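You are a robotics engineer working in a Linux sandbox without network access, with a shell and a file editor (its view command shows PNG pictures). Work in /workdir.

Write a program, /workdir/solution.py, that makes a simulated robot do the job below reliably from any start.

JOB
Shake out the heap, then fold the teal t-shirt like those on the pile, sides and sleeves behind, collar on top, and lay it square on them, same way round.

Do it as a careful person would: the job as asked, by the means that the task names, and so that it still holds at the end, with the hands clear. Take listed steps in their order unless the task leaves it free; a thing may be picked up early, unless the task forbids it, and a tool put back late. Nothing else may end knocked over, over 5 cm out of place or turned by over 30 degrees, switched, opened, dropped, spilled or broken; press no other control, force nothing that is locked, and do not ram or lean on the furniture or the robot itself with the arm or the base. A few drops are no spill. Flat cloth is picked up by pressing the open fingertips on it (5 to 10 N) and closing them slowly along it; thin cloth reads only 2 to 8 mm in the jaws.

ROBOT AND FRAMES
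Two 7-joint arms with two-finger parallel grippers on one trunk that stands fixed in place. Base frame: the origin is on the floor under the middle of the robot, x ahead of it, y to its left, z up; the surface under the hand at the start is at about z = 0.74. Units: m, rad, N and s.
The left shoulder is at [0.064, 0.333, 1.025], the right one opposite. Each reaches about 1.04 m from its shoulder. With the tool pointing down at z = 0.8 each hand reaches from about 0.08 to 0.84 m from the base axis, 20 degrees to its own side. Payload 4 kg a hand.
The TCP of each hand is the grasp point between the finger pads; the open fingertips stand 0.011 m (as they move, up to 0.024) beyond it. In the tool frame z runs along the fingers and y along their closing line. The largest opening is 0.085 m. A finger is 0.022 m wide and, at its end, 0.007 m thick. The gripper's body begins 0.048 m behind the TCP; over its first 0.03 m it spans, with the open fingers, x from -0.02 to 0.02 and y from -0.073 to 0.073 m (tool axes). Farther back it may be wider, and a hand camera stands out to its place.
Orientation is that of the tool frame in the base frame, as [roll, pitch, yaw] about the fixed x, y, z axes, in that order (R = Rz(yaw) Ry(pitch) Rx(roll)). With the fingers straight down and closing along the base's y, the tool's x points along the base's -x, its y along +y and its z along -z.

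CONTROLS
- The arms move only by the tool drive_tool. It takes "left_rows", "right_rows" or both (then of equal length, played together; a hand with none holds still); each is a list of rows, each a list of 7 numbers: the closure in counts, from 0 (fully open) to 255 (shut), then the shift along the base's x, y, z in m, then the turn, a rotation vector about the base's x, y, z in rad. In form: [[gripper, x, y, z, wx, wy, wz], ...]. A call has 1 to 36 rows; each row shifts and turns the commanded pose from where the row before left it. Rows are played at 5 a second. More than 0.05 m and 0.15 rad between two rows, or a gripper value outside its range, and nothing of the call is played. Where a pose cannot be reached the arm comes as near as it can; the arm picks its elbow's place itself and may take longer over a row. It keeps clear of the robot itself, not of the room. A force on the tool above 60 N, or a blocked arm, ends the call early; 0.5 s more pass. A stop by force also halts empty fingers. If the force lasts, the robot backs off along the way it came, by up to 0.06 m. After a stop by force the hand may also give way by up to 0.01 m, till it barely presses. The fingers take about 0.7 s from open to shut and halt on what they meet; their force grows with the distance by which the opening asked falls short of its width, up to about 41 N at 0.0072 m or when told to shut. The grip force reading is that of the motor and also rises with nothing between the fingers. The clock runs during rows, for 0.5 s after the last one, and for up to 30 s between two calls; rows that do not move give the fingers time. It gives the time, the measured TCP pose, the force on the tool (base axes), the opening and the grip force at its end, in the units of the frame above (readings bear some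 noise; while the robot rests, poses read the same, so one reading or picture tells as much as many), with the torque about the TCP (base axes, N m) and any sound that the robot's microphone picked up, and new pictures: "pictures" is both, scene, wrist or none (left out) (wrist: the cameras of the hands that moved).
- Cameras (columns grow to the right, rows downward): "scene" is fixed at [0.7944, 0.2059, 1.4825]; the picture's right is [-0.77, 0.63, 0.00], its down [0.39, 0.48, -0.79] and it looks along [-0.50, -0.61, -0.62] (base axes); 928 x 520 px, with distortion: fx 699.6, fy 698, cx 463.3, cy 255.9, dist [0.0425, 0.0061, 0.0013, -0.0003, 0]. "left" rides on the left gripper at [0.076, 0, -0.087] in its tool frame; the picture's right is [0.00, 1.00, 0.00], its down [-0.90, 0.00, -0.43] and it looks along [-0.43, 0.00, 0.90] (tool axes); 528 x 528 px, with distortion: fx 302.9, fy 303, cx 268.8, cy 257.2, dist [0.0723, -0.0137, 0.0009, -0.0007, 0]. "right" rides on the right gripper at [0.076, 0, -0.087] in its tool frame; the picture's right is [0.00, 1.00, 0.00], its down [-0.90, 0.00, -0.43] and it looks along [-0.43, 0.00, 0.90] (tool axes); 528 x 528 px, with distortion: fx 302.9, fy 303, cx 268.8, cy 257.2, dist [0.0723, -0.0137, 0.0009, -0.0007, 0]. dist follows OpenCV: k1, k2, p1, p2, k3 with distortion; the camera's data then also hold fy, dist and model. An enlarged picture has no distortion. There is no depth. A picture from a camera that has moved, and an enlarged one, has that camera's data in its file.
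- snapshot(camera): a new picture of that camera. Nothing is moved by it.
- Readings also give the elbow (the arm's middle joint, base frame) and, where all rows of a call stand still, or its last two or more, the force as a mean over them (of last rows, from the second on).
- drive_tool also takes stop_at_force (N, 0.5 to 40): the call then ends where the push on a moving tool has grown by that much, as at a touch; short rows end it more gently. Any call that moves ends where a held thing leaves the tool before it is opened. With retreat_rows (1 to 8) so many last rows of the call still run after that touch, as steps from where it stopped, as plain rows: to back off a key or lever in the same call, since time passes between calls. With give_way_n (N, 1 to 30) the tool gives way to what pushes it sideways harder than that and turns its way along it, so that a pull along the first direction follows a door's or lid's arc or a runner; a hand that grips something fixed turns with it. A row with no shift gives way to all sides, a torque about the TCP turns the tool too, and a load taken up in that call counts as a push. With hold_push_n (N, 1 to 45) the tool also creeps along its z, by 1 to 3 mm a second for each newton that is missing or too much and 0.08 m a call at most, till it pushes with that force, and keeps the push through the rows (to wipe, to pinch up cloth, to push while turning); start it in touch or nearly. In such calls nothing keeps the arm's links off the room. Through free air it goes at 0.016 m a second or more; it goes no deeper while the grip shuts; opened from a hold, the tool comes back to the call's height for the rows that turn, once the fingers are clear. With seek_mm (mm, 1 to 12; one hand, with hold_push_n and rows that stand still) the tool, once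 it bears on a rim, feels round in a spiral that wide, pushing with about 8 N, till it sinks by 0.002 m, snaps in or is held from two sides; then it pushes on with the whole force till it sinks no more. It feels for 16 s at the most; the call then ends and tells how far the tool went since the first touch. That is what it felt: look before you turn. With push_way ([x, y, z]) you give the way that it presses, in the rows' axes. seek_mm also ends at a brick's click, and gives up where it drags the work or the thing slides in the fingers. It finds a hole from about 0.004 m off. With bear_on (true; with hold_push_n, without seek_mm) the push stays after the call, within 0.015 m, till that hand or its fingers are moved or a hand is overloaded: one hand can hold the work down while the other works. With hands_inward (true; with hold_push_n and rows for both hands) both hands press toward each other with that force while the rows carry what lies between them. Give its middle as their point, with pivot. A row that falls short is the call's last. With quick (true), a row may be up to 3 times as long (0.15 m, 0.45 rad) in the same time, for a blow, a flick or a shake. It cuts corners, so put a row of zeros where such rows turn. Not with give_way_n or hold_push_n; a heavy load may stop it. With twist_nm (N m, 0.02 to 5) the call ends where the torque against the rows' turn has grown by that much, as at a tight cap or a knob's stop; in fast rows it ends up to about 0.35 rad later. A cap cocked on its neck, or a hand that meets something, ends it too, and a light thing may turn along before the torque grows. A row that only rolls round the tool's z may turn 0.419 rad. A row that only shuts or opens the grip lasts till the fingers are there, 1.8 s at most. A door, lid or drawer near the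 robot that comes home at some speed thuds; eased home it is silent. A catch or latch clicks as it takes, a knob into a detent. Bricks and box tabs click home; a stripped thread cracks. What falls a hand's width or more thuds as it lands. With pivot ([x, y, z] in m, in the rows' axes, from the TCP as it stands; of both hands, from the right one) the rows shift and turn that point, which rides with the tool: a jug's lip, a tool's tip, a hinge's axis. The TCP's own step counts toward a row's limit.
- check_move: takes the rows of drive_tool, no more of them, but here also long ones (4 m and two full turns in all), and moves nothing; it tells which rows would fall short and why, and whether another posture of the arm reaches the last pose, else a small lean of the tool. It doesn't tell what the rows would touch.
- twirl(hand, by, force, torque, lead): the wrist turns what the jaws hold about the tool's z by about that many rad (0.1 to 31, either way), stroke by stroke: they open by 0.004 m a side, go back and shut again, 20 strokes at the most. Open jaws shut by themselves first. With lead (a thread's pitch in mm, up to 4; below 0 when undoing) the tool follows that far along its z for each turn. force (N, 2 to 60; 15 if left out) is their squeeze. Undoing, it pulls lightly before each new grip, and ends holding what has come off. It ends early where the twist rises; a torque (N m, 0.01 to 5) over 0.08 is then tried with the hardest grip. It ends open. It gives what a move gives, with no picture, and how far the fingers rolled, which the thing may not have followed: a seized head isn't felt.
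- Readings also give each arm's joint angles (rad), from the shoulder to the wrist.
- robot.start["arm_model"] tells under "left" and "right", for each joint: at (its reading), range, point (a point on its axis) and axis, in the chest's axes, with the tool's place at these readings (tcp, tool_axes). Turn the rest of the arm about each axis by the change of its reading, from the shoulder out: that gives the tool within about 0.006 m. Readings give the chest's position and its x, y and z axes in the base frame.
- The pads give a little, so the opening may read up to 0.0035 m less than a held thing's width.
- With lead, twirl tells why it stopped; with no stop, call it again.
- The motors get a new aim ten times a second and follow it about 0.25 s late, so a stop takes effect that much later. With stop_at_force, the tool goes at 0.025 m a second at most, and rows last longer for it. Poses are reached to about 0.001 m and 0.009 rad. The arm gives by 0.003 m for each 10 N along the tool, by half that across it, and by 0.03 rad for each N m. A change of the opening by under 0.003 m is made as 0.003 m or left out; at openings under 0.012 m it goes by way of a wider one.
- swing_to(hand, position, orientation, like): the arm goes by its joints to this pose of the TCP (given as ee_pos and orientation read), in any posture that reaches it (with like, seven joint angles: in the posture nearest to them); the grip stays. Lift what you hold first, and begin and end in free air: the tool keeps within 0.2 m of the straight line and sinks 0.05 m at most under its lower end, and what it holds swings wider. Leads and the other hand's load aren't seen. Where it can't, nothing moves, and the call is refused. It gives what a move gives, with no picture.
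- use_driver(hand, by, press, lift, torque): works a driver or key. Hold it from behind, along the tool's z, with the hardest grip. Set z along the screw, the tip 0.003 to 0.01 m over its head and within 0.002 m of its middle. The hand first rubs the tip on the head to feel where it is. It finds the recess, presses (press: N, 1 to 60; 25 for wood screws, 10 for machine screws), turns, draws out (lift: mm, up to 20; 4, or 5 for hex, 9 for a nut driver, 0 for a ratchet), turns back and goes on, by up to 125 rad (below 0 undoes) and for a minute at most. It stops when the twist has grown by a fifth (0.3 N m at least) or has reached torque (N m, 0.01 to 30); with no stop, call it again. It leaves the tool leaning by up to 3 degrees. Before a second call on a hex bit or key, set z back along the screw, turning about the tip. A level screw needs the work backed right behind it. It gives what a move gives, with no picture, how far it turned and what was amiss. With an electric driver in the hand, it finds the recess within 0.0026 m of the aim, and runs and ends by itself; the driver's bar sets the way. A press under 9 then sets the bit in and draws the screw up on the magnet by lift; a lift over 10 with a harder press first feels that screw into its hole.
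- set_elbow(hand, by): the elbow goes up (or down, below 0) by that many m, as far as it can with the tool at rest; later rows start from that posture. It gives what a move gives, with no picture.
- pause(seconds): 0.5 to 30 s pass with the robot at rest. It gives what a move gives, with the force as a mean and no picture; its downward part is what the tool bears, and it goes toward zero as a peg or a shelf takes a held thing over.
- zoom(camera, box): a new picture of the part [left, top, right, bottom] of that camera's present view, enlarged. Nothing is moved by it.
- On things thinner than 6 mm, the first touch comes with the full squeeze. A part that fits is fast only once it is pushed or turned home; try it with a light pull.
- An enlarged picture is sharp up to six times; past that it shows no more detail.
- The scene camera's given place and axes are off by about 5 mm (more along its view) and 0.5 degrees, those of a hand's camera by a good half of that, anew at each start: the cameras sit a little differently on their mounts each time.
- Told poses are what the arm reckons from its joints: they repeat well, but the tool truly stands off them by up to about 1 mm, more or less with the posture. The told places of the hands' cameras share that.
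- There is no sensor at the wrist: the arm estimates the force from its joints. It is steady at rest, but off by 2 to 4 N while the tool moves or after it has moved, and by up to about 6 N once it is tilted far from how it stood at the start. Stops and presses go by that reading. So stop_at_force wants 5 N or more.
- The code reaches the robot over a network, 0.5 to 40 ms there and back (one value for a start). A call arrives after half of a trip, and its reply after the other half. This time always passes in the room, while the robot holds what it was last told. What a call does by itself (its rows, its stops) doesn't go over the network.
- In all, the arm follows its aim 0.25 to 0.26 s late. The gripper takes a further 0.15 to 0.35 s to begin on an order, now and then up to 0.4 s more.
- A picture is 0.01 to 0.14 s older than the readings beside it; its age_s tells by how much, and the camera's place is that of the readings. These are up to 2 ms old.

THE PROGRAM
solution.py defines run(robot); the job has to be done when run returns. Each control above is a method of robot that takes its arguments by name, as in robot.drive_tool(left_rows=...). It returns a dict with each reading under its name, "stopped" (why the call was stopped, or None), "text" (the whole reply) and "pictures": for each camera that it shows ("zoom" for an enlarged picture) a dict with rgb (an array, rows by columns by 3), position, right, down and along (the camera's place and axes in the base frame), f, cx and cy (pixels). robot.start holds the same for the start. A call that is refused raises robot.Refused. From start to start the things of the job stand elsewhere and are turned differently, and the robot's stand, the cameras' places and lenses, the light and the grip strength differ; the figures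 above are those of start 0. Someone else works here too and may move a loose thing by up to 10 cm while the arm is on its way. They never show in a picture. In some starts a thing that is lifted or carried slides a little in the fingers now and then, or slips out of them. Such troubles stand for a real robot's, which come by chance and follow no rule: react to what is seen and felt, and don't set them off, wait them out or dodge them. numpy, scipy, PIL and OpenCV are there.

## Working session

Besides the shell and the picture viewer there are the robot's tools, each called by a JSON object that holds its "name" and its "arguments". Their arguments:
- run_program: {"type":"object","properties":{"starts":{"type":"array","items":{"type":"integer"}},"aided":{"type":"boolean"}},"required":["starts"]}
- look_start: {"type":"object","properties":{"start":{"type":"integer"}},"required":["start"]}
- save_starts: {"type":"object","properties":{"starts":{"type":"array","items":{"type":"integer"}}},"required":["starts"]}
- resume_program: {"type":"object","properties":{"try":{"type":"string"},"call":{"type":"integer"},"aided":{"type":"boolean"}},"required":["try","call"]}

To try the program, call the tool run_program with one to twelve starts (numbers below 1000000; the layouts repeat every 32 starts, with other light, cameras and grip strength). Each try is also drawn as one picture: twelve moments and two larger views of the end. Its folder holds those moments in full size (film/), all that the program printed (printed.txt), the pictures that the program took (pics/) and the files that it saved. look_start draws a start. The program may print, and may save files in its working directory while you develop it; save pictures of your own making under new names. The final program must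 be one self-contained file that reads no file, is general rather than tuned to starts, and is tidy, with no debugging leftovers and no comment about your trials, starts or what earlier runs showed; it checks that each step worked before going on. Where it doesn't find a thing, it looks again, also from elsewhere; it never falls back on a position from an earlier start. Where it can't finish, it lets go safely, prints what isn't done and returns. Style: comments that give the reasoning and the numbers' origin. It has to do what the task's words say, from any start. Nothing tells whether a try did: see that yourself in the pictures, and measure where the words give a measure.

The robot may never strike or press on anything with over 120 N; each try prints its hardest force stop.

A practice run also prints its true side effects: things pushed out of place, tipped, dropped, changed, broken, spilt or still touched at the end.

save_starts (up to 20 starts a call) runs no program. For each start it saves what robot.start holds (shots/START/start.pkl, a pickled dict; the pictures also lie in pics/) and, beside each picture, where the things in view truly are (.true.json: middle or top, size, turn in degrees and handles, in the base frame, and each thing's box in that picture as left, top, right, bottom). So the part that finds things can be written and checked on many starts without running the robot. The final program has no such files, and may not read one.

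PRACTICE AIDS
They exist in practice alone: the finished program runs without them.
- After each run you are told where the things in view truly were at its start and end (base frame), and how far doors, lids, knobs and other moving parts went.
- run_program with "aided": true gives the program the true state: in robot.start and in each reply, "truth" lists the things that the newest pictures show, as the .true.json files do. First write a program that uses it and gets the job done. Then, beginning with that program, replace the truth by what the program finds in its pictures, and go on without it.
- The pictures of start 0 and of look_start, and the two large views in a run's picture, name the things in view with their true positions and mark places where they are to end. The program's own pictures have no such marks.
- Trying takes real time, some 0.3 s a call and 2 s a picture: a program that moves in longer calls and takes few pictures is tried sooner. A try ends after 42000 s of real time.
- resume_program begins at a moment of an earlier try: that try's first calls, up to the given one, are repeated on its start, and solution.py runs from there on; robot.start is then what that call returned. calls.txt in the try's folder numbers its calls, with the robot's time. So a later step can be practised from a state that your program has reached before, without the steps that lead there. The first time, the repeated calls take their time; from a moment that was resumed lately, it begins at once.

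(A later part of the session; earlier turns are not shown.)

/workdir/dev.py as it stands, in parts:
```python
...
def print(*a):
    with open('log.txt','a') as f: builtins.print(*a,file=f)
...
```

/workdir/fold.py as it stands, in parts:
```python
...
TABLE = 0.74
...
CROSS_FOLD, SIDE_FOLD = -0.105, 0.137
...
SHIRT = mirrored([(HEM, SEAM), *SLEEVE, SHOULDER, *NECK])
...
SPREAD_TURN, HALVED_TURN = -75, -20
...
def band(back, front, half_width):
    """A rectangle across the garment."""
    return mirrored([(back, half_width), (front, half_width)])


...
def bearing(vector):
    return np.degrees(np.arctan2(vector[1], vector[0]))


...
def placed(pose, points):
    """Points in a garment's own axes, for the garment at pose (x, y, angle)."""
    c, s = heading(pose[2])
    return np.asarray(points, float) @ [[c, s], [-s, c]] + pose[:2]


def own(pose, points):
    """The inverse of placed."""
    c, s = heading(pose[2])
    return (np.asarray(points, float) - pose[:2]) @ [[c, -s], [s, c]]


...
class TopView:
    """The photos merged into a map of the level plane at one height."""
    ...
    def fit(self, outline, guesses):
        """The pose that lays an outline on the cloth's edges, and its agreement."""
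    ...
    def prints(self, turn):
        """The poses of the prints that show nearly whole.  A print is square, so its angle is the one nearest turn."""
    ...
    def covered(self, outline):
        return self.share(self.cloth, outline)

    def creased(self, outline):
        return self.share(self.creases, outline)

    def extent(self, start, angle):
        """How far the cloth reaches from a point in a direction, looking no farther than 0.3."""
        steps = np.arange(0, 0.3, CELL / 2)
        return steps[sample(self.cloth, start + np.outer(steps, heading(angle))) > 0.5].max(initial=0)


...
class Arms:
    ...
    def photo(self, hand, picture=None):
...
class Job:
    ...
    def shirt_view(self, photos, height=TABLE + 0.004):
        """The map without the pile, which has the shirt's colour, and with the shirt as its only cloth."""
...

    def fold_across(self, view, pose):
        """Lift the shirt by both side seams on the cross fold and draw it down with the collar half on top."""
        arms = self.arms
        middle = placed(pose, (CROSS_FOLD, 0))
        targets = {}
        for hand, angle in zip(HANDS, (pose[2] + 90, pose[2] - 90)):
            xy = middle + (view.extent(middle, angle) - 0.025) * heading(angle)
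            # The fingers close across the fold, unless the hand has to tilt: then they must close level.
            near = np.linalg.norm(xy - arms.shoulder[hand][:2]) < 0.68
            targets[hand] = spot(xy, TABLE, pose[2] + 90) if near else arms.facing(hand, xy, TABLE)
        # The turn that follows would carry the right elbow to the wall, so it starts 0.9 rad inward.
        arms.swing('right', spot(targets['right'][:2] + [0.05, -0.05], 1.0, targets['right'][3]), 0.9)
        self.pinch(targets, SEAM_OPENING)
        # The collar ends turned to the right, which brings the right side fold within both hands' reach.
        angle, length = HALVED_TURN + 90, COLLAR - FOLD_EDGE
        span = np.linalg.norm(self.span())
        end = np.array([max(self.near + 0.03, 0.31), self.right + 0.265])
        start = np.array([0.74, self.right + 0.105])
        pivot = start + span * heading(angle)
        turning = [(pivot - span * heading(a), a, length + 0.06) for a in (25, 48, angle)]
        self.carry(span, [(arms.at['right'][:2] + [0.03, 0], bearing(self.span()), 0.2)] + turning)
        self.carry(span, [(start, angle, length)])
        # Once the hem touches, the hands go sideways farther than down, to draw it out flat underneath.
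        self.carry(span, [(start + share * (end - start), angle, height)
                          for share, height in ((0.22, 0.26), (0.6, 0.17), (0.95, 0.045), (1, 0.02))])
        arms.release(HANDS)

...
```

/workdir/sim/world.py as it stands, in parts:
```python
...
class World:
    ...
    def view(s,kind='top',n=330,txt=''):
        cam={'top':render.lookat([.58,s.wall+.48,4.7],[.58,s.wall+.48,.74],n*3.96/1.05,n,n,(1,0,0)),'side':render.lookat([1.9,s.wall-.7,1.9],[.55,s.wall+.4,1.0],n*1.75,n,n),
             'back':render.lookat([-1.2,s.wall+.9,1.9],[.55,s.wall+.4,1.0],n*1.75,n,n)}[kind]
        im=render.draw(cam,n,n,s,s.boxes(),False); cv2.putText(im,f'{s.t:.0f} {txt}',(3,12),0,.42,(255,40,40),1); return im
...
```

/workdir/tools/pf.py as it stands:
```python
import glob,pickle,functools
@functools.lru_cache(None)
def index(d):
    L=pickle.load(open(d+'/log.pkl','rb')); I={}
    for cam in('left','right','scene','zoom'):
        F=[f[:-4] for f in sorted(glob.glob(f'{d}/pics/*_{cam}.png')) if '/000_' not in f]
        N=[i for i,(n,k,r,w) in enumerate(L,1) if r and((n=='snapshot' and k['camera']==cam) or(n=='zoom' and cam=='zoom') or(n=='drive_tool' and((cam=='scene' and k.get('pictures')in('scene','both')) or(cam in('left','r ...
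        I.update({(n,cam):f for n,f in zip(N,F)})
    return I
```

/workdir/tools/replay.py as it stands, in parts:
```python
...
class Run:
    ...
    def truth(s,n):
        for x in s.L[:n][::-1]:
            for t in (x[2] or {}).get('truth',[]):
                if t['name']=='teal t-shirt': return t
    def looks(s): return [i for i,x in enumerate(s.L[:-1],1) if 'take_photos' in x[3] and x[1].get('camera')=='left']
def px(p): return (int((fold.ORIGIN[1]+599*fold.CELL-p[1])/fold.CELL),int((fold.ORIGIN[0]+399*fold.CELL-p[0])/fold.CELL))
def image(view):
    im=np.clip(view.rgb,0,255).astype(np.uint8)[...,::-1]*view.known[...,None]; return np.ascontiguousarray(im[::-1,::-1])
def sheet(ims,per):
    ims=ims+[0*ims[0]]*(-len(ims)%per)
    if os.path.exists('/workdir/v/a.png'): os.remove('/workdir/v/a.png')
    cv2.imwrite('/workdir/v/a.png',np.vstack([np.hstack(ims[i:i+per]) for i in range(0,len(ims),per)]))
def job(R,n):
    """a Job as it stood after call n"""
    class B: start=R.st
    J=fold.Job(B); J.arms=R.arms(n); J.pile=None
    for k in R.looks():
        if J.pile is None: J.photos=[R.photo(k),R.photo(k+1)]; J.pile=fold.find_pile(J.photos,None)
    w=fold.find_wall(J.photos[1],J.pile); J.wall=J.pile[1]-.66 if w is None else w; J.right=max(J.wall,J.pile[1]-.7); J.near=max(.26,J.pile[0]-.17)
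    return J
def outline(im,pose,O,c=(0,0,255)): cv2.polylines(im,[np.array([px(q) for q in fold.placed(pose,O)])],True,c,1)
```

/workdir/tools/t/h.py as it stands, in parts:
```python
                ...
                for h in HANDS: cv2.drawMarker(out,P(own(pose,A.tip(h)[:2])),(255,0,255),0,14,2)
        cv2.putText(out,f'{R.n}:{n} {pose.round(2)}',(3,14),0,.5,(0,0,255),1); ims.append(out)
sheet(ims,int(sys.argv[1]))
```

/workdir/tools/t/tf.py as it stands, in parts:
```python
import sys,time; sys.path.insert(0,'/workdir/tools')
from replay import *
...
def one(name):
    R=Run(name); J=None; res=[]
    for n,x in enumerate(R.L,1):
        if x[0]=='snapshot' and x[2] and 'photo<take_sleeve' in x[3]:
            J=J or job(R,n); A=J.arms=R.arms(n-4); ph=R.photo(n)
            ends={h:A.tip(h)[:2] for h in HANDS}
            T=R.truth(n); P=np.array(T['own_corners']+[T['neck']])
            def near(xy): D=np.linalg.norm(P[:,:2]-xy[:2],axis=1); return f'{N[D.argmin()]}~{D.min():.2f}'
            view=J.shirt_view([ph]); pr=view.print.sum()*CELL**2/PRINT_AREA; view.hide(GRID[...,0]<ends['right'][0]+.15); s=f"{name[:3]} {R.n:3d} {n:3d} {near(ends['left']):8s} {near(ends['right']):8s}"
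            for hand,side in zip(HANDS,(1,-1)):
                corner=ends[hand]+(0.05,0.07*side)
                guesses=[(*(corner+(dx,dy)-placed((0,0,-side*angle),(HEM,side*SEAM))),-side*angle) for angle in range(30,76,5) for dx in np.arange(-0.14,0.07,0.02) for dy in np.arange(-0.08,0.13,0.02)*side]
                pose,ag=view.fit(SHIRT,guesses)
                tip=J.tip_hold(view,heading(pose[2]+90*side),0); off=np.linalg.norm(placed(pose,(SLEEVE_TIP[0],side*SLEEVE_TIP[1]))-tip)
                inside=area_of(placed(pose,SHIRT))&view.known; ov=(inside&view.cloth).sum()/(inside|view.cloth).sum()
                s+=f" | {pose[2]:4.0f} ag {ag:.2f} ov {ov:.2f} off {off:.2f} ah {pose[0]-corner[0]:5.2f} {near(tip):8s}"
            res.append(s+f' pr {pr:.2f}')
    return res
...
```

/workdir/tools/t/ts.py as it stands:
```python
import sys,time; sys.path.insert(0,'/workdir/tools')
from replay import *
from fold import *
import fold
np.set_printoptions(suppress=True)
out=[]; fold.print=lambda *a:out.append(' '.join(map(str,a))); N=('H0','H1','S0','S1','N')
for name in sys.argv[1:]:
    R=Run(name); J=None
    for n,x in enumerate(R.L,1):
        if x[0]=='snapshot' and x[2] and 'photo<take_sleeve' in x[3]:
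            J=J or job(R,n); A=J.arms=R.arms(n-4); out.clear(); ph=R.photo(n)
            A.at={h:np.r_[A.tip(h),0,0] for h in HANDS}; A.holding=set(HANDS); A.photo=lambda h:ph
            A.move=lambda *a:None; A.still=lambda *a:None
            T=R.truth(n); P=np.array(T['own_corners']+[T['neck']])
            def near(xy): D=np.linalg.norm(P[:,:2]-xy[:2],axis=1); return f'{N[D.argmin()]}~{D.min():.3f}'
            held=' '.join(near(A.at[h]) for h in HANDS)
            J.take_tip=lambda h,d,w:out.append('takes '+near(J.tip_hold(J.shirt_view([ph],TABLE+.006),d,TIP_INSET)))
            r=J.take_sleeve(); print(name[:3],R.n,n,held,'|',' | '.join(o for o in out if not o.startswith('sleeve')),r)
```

```bash
cd /workdir; grep -h "sleeve fit 1" runs/017_start136/log.txt runs/017_start142/log.txt runs/017_start145/log.txt; cd tools/t; sed 's/ if not o.startswith(.sleeve.))/)/' ts.py > /tmp/ts2.py; cp /tmp/ts2.py ts2.py; python ts2.py 017_start136 | cut -c1-250; rm ts2.py
```

```text
sleeve fit 1 [  0.4   -0.19 -32.67] agreement 0.40 off 0.064 overlap 0.77 ahead 0.066
sleeve fit 1 [  0.33  -0.22 -53.72] agreement 0.74 off 0.148 overlap 0.92 ahead 0.002
sleeve fit 1 [  0.32  -0.22 -96.57] agreement 0.54 off 0.010 overlap 0.94 ahead -0.013
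sleeve fit 1 [  0.46  -0.2  -47.27] agreement 0.67 off 0.003 overlap 0.96 ahead 0.127
sleeve fit 1 [  0.46  -0.19 -41.62] agreement 0.62 off 0.004 overlap 0.95 ahead 0.133
sleeve fit 1 [  0.33  -0.23 -54.93] agreement 0.74 off 0.145 overlap 0.92 ahead -0.004
sleeve fit 1 [  0.29  -0.2  -69.46] agreement 0.43 off 0.102 overlap 0.81 ahead -0.042
sleeve fit 1 [  0.48  -0.17 -14.52] agreement 0.23 off 0.027 overlap 0.69 ahead 0.150
sleeve fit 1 [  0.34  -0.15 -74.91] agreement 0.46 off 0.024 overlap 0.89 ahead 0.012
sleeve fit 1 [ 4.700e-01 -1.000e-02 -4.788e+01] agreement 0.66 off 0.004 overlap 0.96 ahead 0.141
sleeve fit 1 [ 3.300e-01 -1.000e-02 -5.047e+01] agreement 0.44 off 0.071 overlap 0.73 ahead 0.001
sleeve fit 1 [ 3.300e-01 -2.000e-02 -5.234e+01] agreement 0.70 off 0.144 overlap 0.91 ahead -0.001
sleeve fit 1 [ 4.500e-01 -3.000e-02 -4.478e+01] agreement 0.62 off 0.004 overlap 0.96 ahead 0.119
017 136 64 H1~0.001 N~0.052 | sleeve fit 1 [  0.4   -0.18 -31.25] agreement 0.41 off 0.077 overlap 0.77 ahead 0.070 | sleeve fit -1 [ 0.38 -0.11 88.51] agreement 0.44 off 0.059 overlap 0.89 ahead 0.053 | side 0, print 0.04 | takes S1~0.027 False
017 136 98 H1~0.102 S1~0.008 | sleeve fit 1 [  0.33  -0.22 -53.72] agreement 0.74 off 0.148 overlap 0.92 ahead 0.002 | sleeve fit -1 [ 0.32 -0.18 70.7 ] agreement 0.21 off 0.067 overlap 0.76 ahead -0.011 | side 0, print 0.00 | takes N~0.074 False
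017 136 131 H1~0.129 N~0.020 | sleeve fit 1 [  0.32  -0.22 -96.67] agreement 0.55 off 0.011 overlap 0.94 ahead -0.014 | sleeve fit -1 [ 0.31 -0.26 59.79] agreement 0.40 off 0.008 overlap 0.86 ahead -0.018 | side 0, print 0.00 | takes S1~0.020 False
017 136 164 H1~0.008 S1~0.015 | sleeve fit 1 [  0.46  -0.2  -47.31] agreement 0.67 off 0.003 overlap 0.96 ahead 0.125 | sleeve fit -1 [ 0.46 -0.14 48.84] agreement 0.18 off 0.109 overlap 0.79 ahead 0.132 | side 1, print 0.00 | takes S0~0.019 True
```

```bash
cd /workdir/tools/t; cat > sp.py <<'E'
import sys,time; sys.path.insert(0,'/workdir/tools')
from replay import *
from fold import *
import fold
ims=[]
for name in sys.argv[1:]:
    R=Run(name); J=None
    for n in R.looks()[2:]:
        if n+1>len(R.L) or not R.L[n][2]: continue
        prev=[x[3] for x in R.L[:n] if 'release' in x[3]][-1:]
        if not prev or not ('release<shake_out' in prev[0] or 'release<lay' in prev[0]): continue
        J=J or job(R,n); J.photos=[R.photo(n),R.photo(n+1)]
        try: view=J.shirt_view(J.photos)
        except Setback: continue
        T=R.truth(n); P=np.array(T['own_corners']+[T['neck']])[:,:2]
        for pose in view.prints(SPREAD_TURN):
            middle=placed(pose,(CROSS_FOLD,0)); seams=np.array([view.extent(middle,pose[2]+t) for t in(90,-90)])
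            fp,ag=view.fit(SHIRT,[pose+[0,0,a] for a in range(-10,11,2)])
            cr=view.creased(placed(pose,band(CROSS_FOLD-.05,.05,.2)))
            nxt=[x[3] for x in R.L[n+1:n+3]]
            print(name[:3],R.n,n,f"print {pose[2]:.0f} truth {bearing(P[4]-P[:2].mean(0)):.0f} fit {fp[2]:.0f} {own(pose,fp[:2]).round(3)} ag {ag:.2f} seams {seams.round(3)} sum {seams.sum():.3f} cr {cr:.3f} body {view.covered(placed(pose,band(CROSS_FOLD-.1,.1,.2))):.2f}",'FOLD' if any('fold_across' in w for w in nxt) else '')
            im=np.clip(image(TopView(J.photos,TABLE+.004))*1.25,0,255).astype(np.uint8); outline(im,pose,SHIRT); outline(im,pose,np.array([(CROSS_FOLD,-.23),(CROSS_FOLD,.23)]),(0,255,255))
            c=px(placed(pose,(-.07,0))); im=cv2.copyMakeBorder(im,200,200,200,200,0)[c[1]+35:c[1]+365,c[0]+45:c[0]+355].copy(); cv2.putText(im,f'{R.n}:{n}',(3,14),0,.5,(0,0,255),1); ims.append(im)
sheet(ims,7)
E
timeout 570 python sp.py $(cd /workdir/runs; ls -d 016_* 017_*)
```

```text
016 103 61 print -74 truth -73 fit -74 [-0.008  0.002] ag 0.45 seams [0.22  0.224] sum 0.444 cr 0.020 body 1.00 
016 105 66 print -77 truth -73 fit -76 [-0.011 -0.006] ag 0.66 seams [0.228 0.241] sum 0.469 cr 0.000 body 1.00 FOLD
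016 107 60 print -77 truth -73 fit -81 [-0.057 -0.013] ag 0.30 seams [0.224 0.245] sum 0.469 cr 0.002 body 1.00 
016 116 119 print -73 truth -71 fit -75 [-0.025 -0.004] ag 0.43 seams [0.222 0.238] sum 0.460 cr 0.002 body 1.00 FOLD
016 123 81 print -64 truth -74 fit -66 [-0.019 -0.021] ag 0.38 seams [0.204 0.154] sum 0.358 cr 0.065 body 0.93 
016 127 141 print -85 truth -75 fit -77 [-0.023 -0.018] ag 0.54 seams [0.209 0.262] sum 0.471 cr 0.033 body 1.00 FOLD
016 96 61 print -73 truth -72 fit -75 [-0.012 -0.005] ag 0.46 seams [0.225 0.239] sum 0.464 cr 0.035 body 1.00 
016 96 79 print -76 truth -73 fit -76 [-0.002 -0.01 ] ag 0.55 seams [0.229 0.241] sum 0.470 cr 0.015 body 1.00 FOLD
016 97 60 print -82 truth -76 fit -81 [-0.027 -0.011] ag 0.52 seams [0.228 0.246] sum 0.474 cr 0.000 body 1.00 
016 97 78 print -79 truth -77 fit -78 [-0.013 -0.006] ag 0.63 seams [0.231 0.246] sum 0.478 cr 0.000 body 1.00 FOLD
016 98 89 print -80 truth -73 fit -75 [-0.053 -0.042] ag 0.37 seams [0.228 0.275] sum 0.503 cr 0.062 body 0.98 
016 98 132 print -79 truth -75 fit -79 [-0.024 -0.009] ag 0.41 seams [0.231 0.242] sum 0.474 cr 0.004 body 1.00 
016 99 61 print -83 truth -77 fit -82 [-0.01  -0.004] ag 0.61 seams [0.236 0.241] sum 0.478 cr 0.007 body 1.00 FOLD
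017 132 232 print -67 truth -69 fit -70 [-0.009  0.007] ag 0.43 seams [0.236 0.215] sum 0.451 cr 0.056 body 0.99 
017 133 94 print -84 truth -78 fit -79 [-0.022 -0.013] ag 0.62 seams [0.211 0.251] sum 0.463 cr 0.020 body 1.00 FOLD
017 134 70 print -80 truth -80 fit -82 [-0.014 -0.001] ag 0.43 seams [0.208 0.229] sum 0.436 cr 0.004 body 1.00 FOLD
017 134 223 print -76 truth -76 fit -76 [-0.006 -0.004] ag 0.48 seams [0.225 0.235] sum 0.460 cr 0.001 body 1.00 FOLD
017 136 185 print -78 truth -71 fit -77 [-0.008  0.001] ag 0.46 seams [0.231 0.238] sum 0.469 cr 0.000 body 1.00 FOLD
017 141 203 print -69 truth -73 fit -67 [-0.011  0.003] ag 0.45 seams [0.231 0.201] sum 0.432 cr 0.037 body 0.99 
017 142 95 print -84 truth -75 fit -79 [-0.027 -0.018] ag 0.62 seams [0.201 0.261] sum 0.463 cr 0.040 body 1.00 
017 143 213 print -77 truth -75 fit -79 [-0.011 -0.003] ag 0.58 seams [0.229 0.231] sum 0.460 cr 0.000 body 1.00 FOLD
017 145 89 print -82 truth -77 fit -81 [-0.018 -0.011] ag 0.57 seams [0.23  0.252] sum 0.483 cr 0.000 body 1.00 FOLD
017 145 250 print -78 truth -77 fit -78 [-0.009 -0.009] ag 0.51 seams [0.234 0.244] sum 0.478 cr 0.001 body 1.00 FOLD
017 147 135 print -77 truth -74 fit -76 [-0.006 -0.005] ag 0.56 seams [0.224 0.238] sum 0.461 cr 0.007 body 1.00 FOLD
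017 149 197 print -75 truth -76 fit -76 [-0.013  0.005] ag 0.50 seams [0.228 0.231] sum 0.459 cr 0.012 body 1.00 FOLD
017 150 85 print -83 truth -77 fit -82 [-0.019 -0.009] ag 0.58 seams [0.229 0.244] sum 0.473 cr 0.017 body 1.00 FOLD
```

View /workdir/v/a.png

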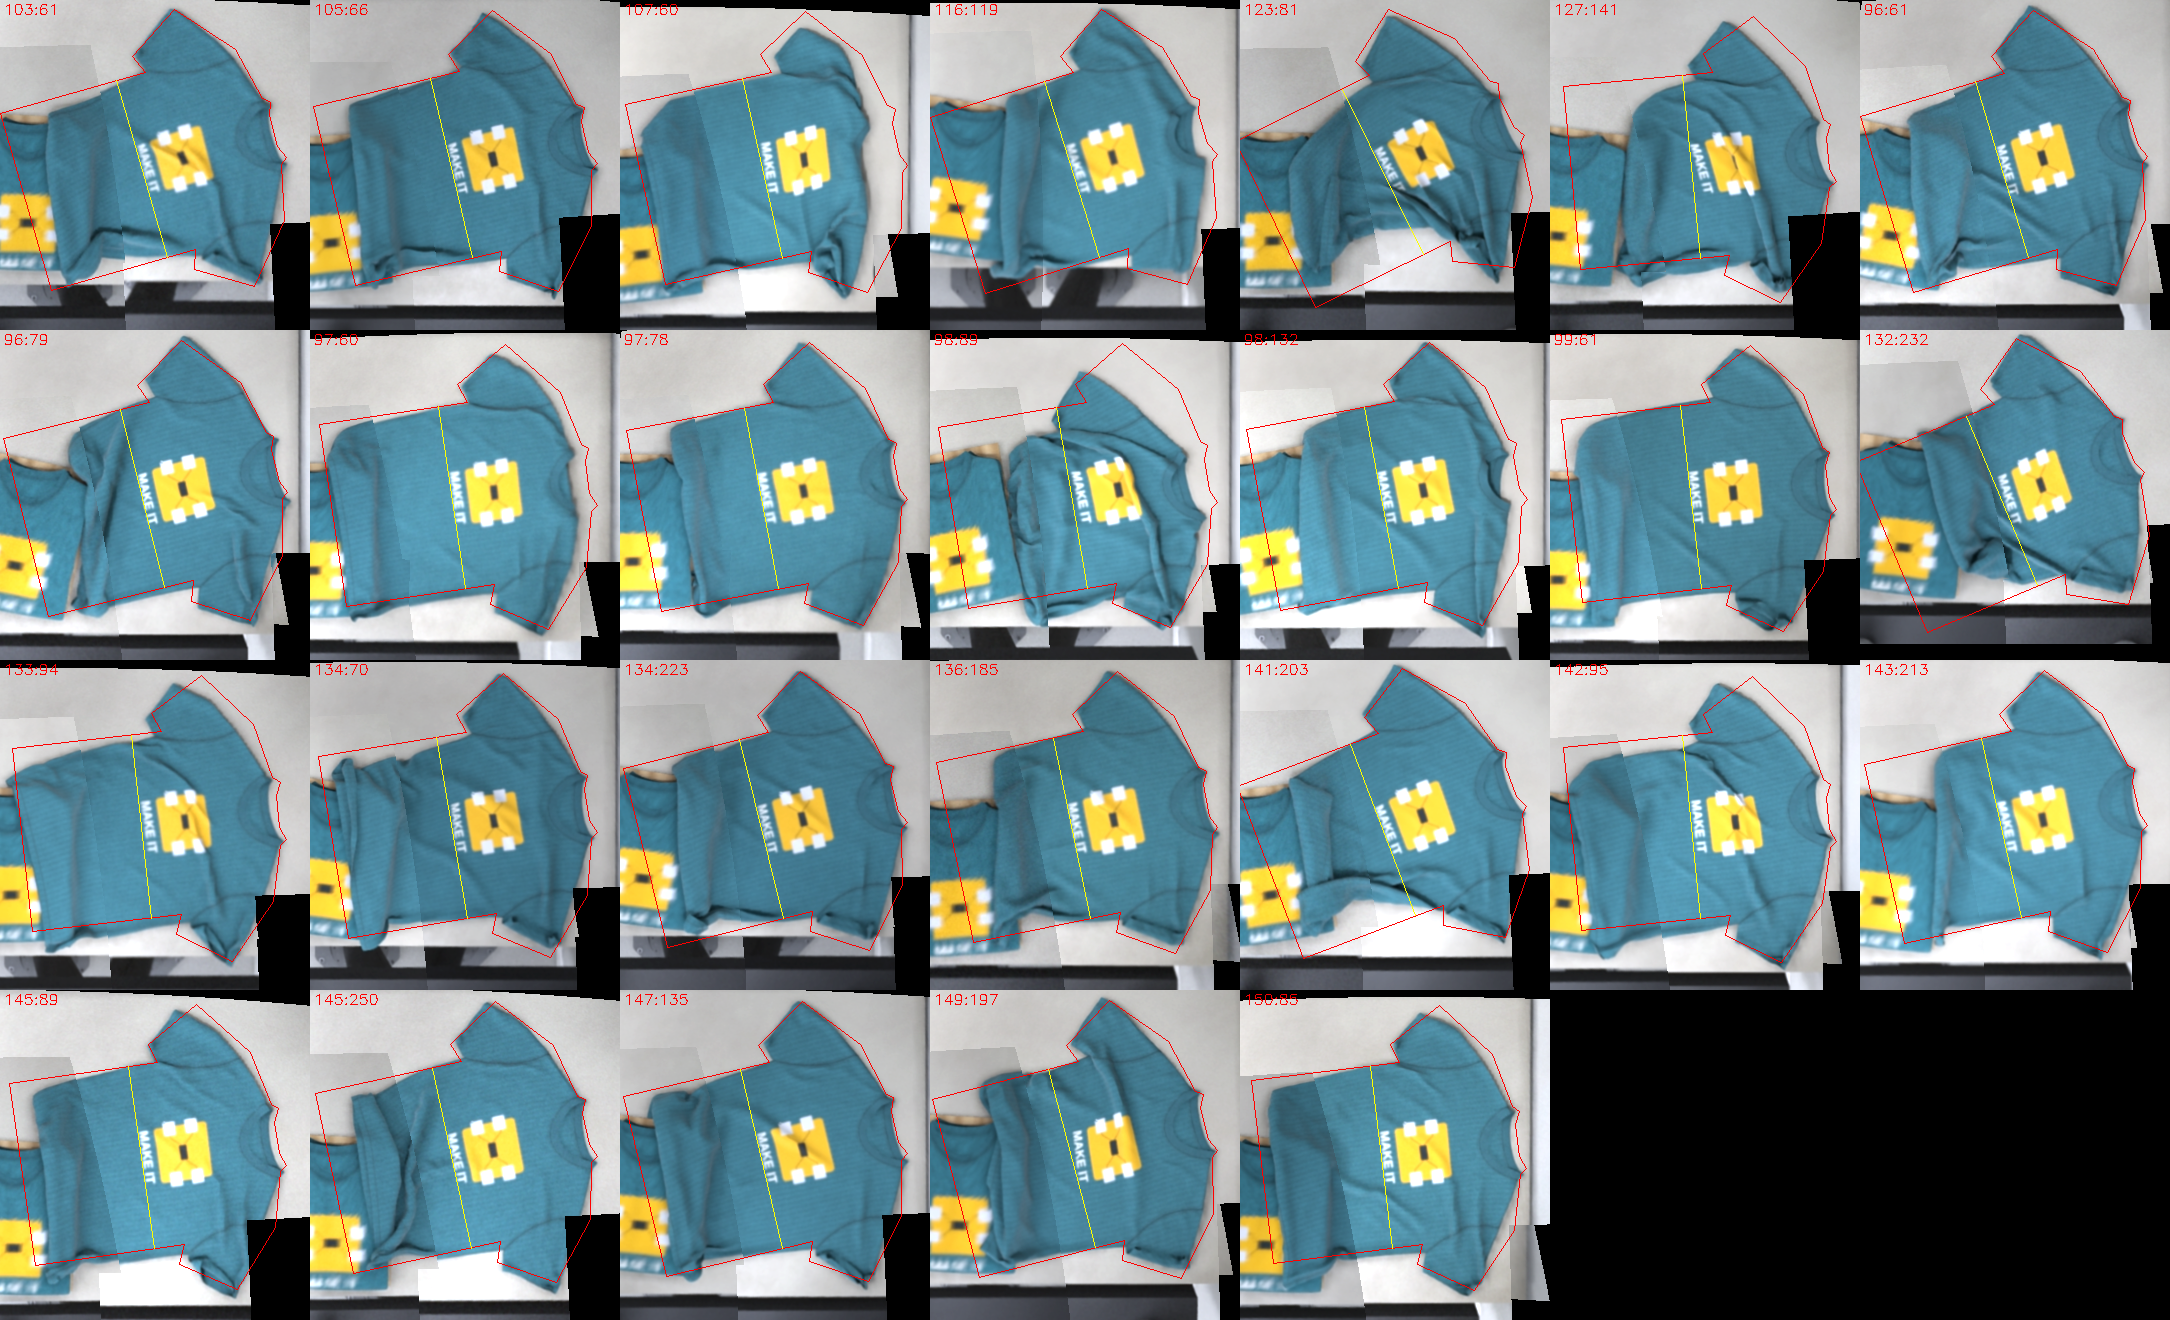

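```bash
cd /workdir/tools; cat final.py | head -30; cat side.py | head -30; grep -H "FLAW\|on the pile" ../runs/017_*/log.txt | cut -c9-220; for s in 134 136 143 147 149 150; do grep -B3 "on the pile at" ../runs/017_start$s/log.txt | grep "^#" | tail -1 | cut -c1-60; done
```

```text
# usage: final.py per px_per_m z run:call[,call] ... : view in the pile's axes (truth), red = pile's true box, green = +-2.5 cm
from replay import *
per,k,z=int(sys.argv[1]),float(sys.argv[2]),float(sys.argv[3]); ims=[]
for a in sys.argv[4:]:
    name,calls=a.split(':'); R=Run(name)
    P0=[t for x in R.L if x[2] for t in x[2].get('truth',[]) if t['name'].startswith('folded') and t['centre'][2]>.77][-1]
    pose=np.array([*P0['centre'][:2],P0['yaw']+90])
    for n in map(int,calls.split(',')):
        g=np.stack(np.meshgrid(np.arange(.25,-.25,-1/k),np.arange(.21,-.21,-1/k),indexing='ij'),-1); W=np.dstack([fold.placed(pose,g),np.full(g.shape[:2],z)])
        ph=R.photo(n); u,v=fold.project(ph.picture,W); im=cv2.remap(np.clip(ph.rgb*1.3,0,255).astype(np.uint8)[...,::-1].copy(),u,v,cv2.INTER_CUBIC)
        P=lambda q:(int(round((.21-q[1])*k)),int(round((.25-q[0])*k)))
        for m,c in((0,(0,0,255)),(.025,(0,200,0)),(-.025,(0,200,0))): cv2.rectangle(im,P((.186+m,.143+m)),P((-.186-m,-.143-m)),c,1)
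        T=R.truth(n)
        if T and 'own_corners' in T:
            for q,c in zip(fold.own(pose,np.array(T['own_corners']+[T['neck']])[:,:2]),[(0,0,255)]*2+[(255,0,0)]*2+[(255,255,255)]): cv2.circle(im,P(q),3,c,-1)
            for q in fold.own(pose,np.array(T['corners'])[:,:2]): cv2.circle(im,P(q),3,(255,0,255),-1)
        cv2.putText(im,f"{R.n}:{n} top {T and T.get('top_z')} eye {fold.own(pose,ph.eye[:2]).round(2)}",(3,14),0,.45,(0,0,255),1); ims.append(im)
sheet(ims,per)
# usage: side.py run:first_call ... : the inspection pictures after a final look
from replay import *
ims=[]
for a in sys.argv[1:]:
    name,n=a.split(':'); R=Run(name); n=int(n); I=index(R.d)
    for k,cam in sorted(I):
        if n<k<=n+10 and 'inspect' not in '' and R.L[k-1][0] in('zoom','snapshot') and k>n+1:
            im=cv2.imread(I[k,cam]+'.png'); h,w=im.shape[:2]; s=min(h,w); im=cv2.resize(im[(h-s)//2:(h+s)//2,(w-s)//2:(w+s)//2],(380,380),interpolation=cv2.INTER_AREA)
            cv2.putText(im,f'{R.n}:{k}',(3,14),0,.5,(0,0,255),1); ims.append(im)
sheet(ims,5)
017_start134/log.txt:on the pile at [-0.009  0.006] 0.9: askew 0.014 creased 0.002 0.014 past [(-2, 3), (-1, 6), (10, 20), (-21, -6)]
017_start134/log.txt:FLAW None
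017_start136/log.txt:on the pile at [-0.001  0.001] -0.6: askew 0.003 creased 0.002 0.012 past [(-6, -1), (-1, 5), (1, 11), (-22, -3)]
017_start136/log.txt:FLAW None
017_start143/log.txt:on the pile at [ 0.002 -0.004] -0.8: askew 0.008 creased 0.000 0.000 past [(-11, -4), (3, 9), (-15, 6), (-12, 1)]
017_start143/log.txt:FLAW None
017_start147/log.txt:on the pile at [ 0.002 -0.007] 3.4: askew 0.017 creased 0.000 0.007 past [(-4, 9), (1, 7), (5, 15), (-12, 6)]
017_start147/log.txt:FLAW None
017_start149/log.txt:on the pile at [-0.007  0.004] 0.2: askew 0.008 creased 0.008 0.008 past [(1, 7), (-1, 7), (10, 34), (-23, -8)]
017_start149/log.txt:FLAW None
017_start150/log.txt:on the pile at [-0.006 -0.006] 2.6: askew 0.017 creased 0.008 0.014 past [(-9, -7), (-2, 5), (7, 11), (-27, -12)]
017_start150/log.txt:FLAW None
#266 snapshot[0] photo<take_photos<look<step t=None wall=187
#226 snapshot[0] photo<take_photos<look<step t=None wall=178
#256 snapshot[0] photo<take_photos<look<step t=None wall=183
#177 snapshot[0] photo<take_photos<look<step t=None wall=133
#238 snapshot[0] photo<take_photos<look<step t=None wall=185
#126 snapshot[0] photo<take_photos<look<step t=None wall=100
```

```bash
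cd /workdir/tools; python final.py 3 1400 0.795 017_start134:265 017_start136:225 017_start143:255 017_start147:176 017_start149:237 017_start150:125
```

```text
(no output)
```

View /workdir/v/a.png

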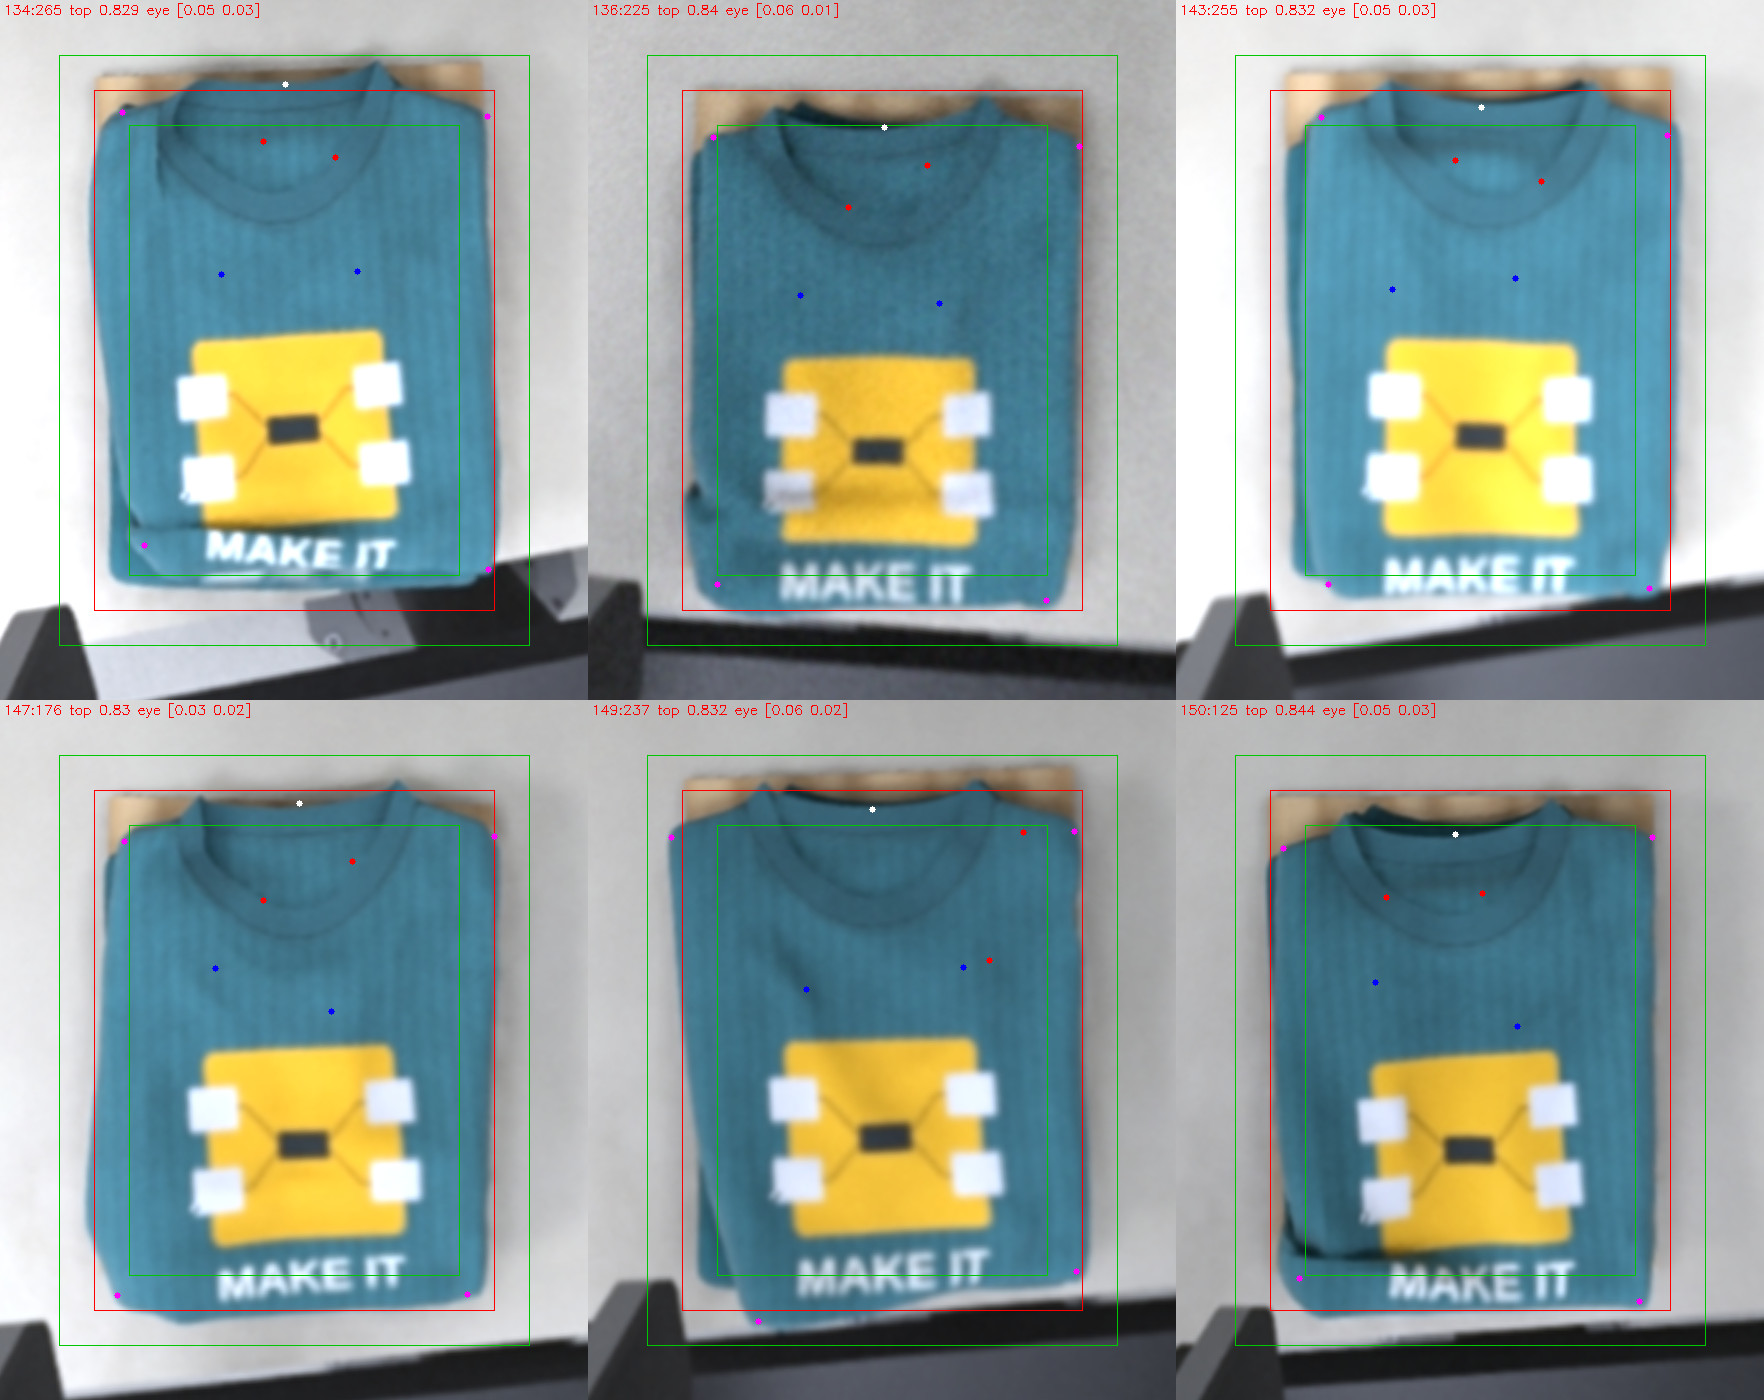

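```bash
cd /workdir/tools; python side.py 017_start134:265 017_start136:225 017_start150:125 017_start149:237
```

```text
(no output)
```

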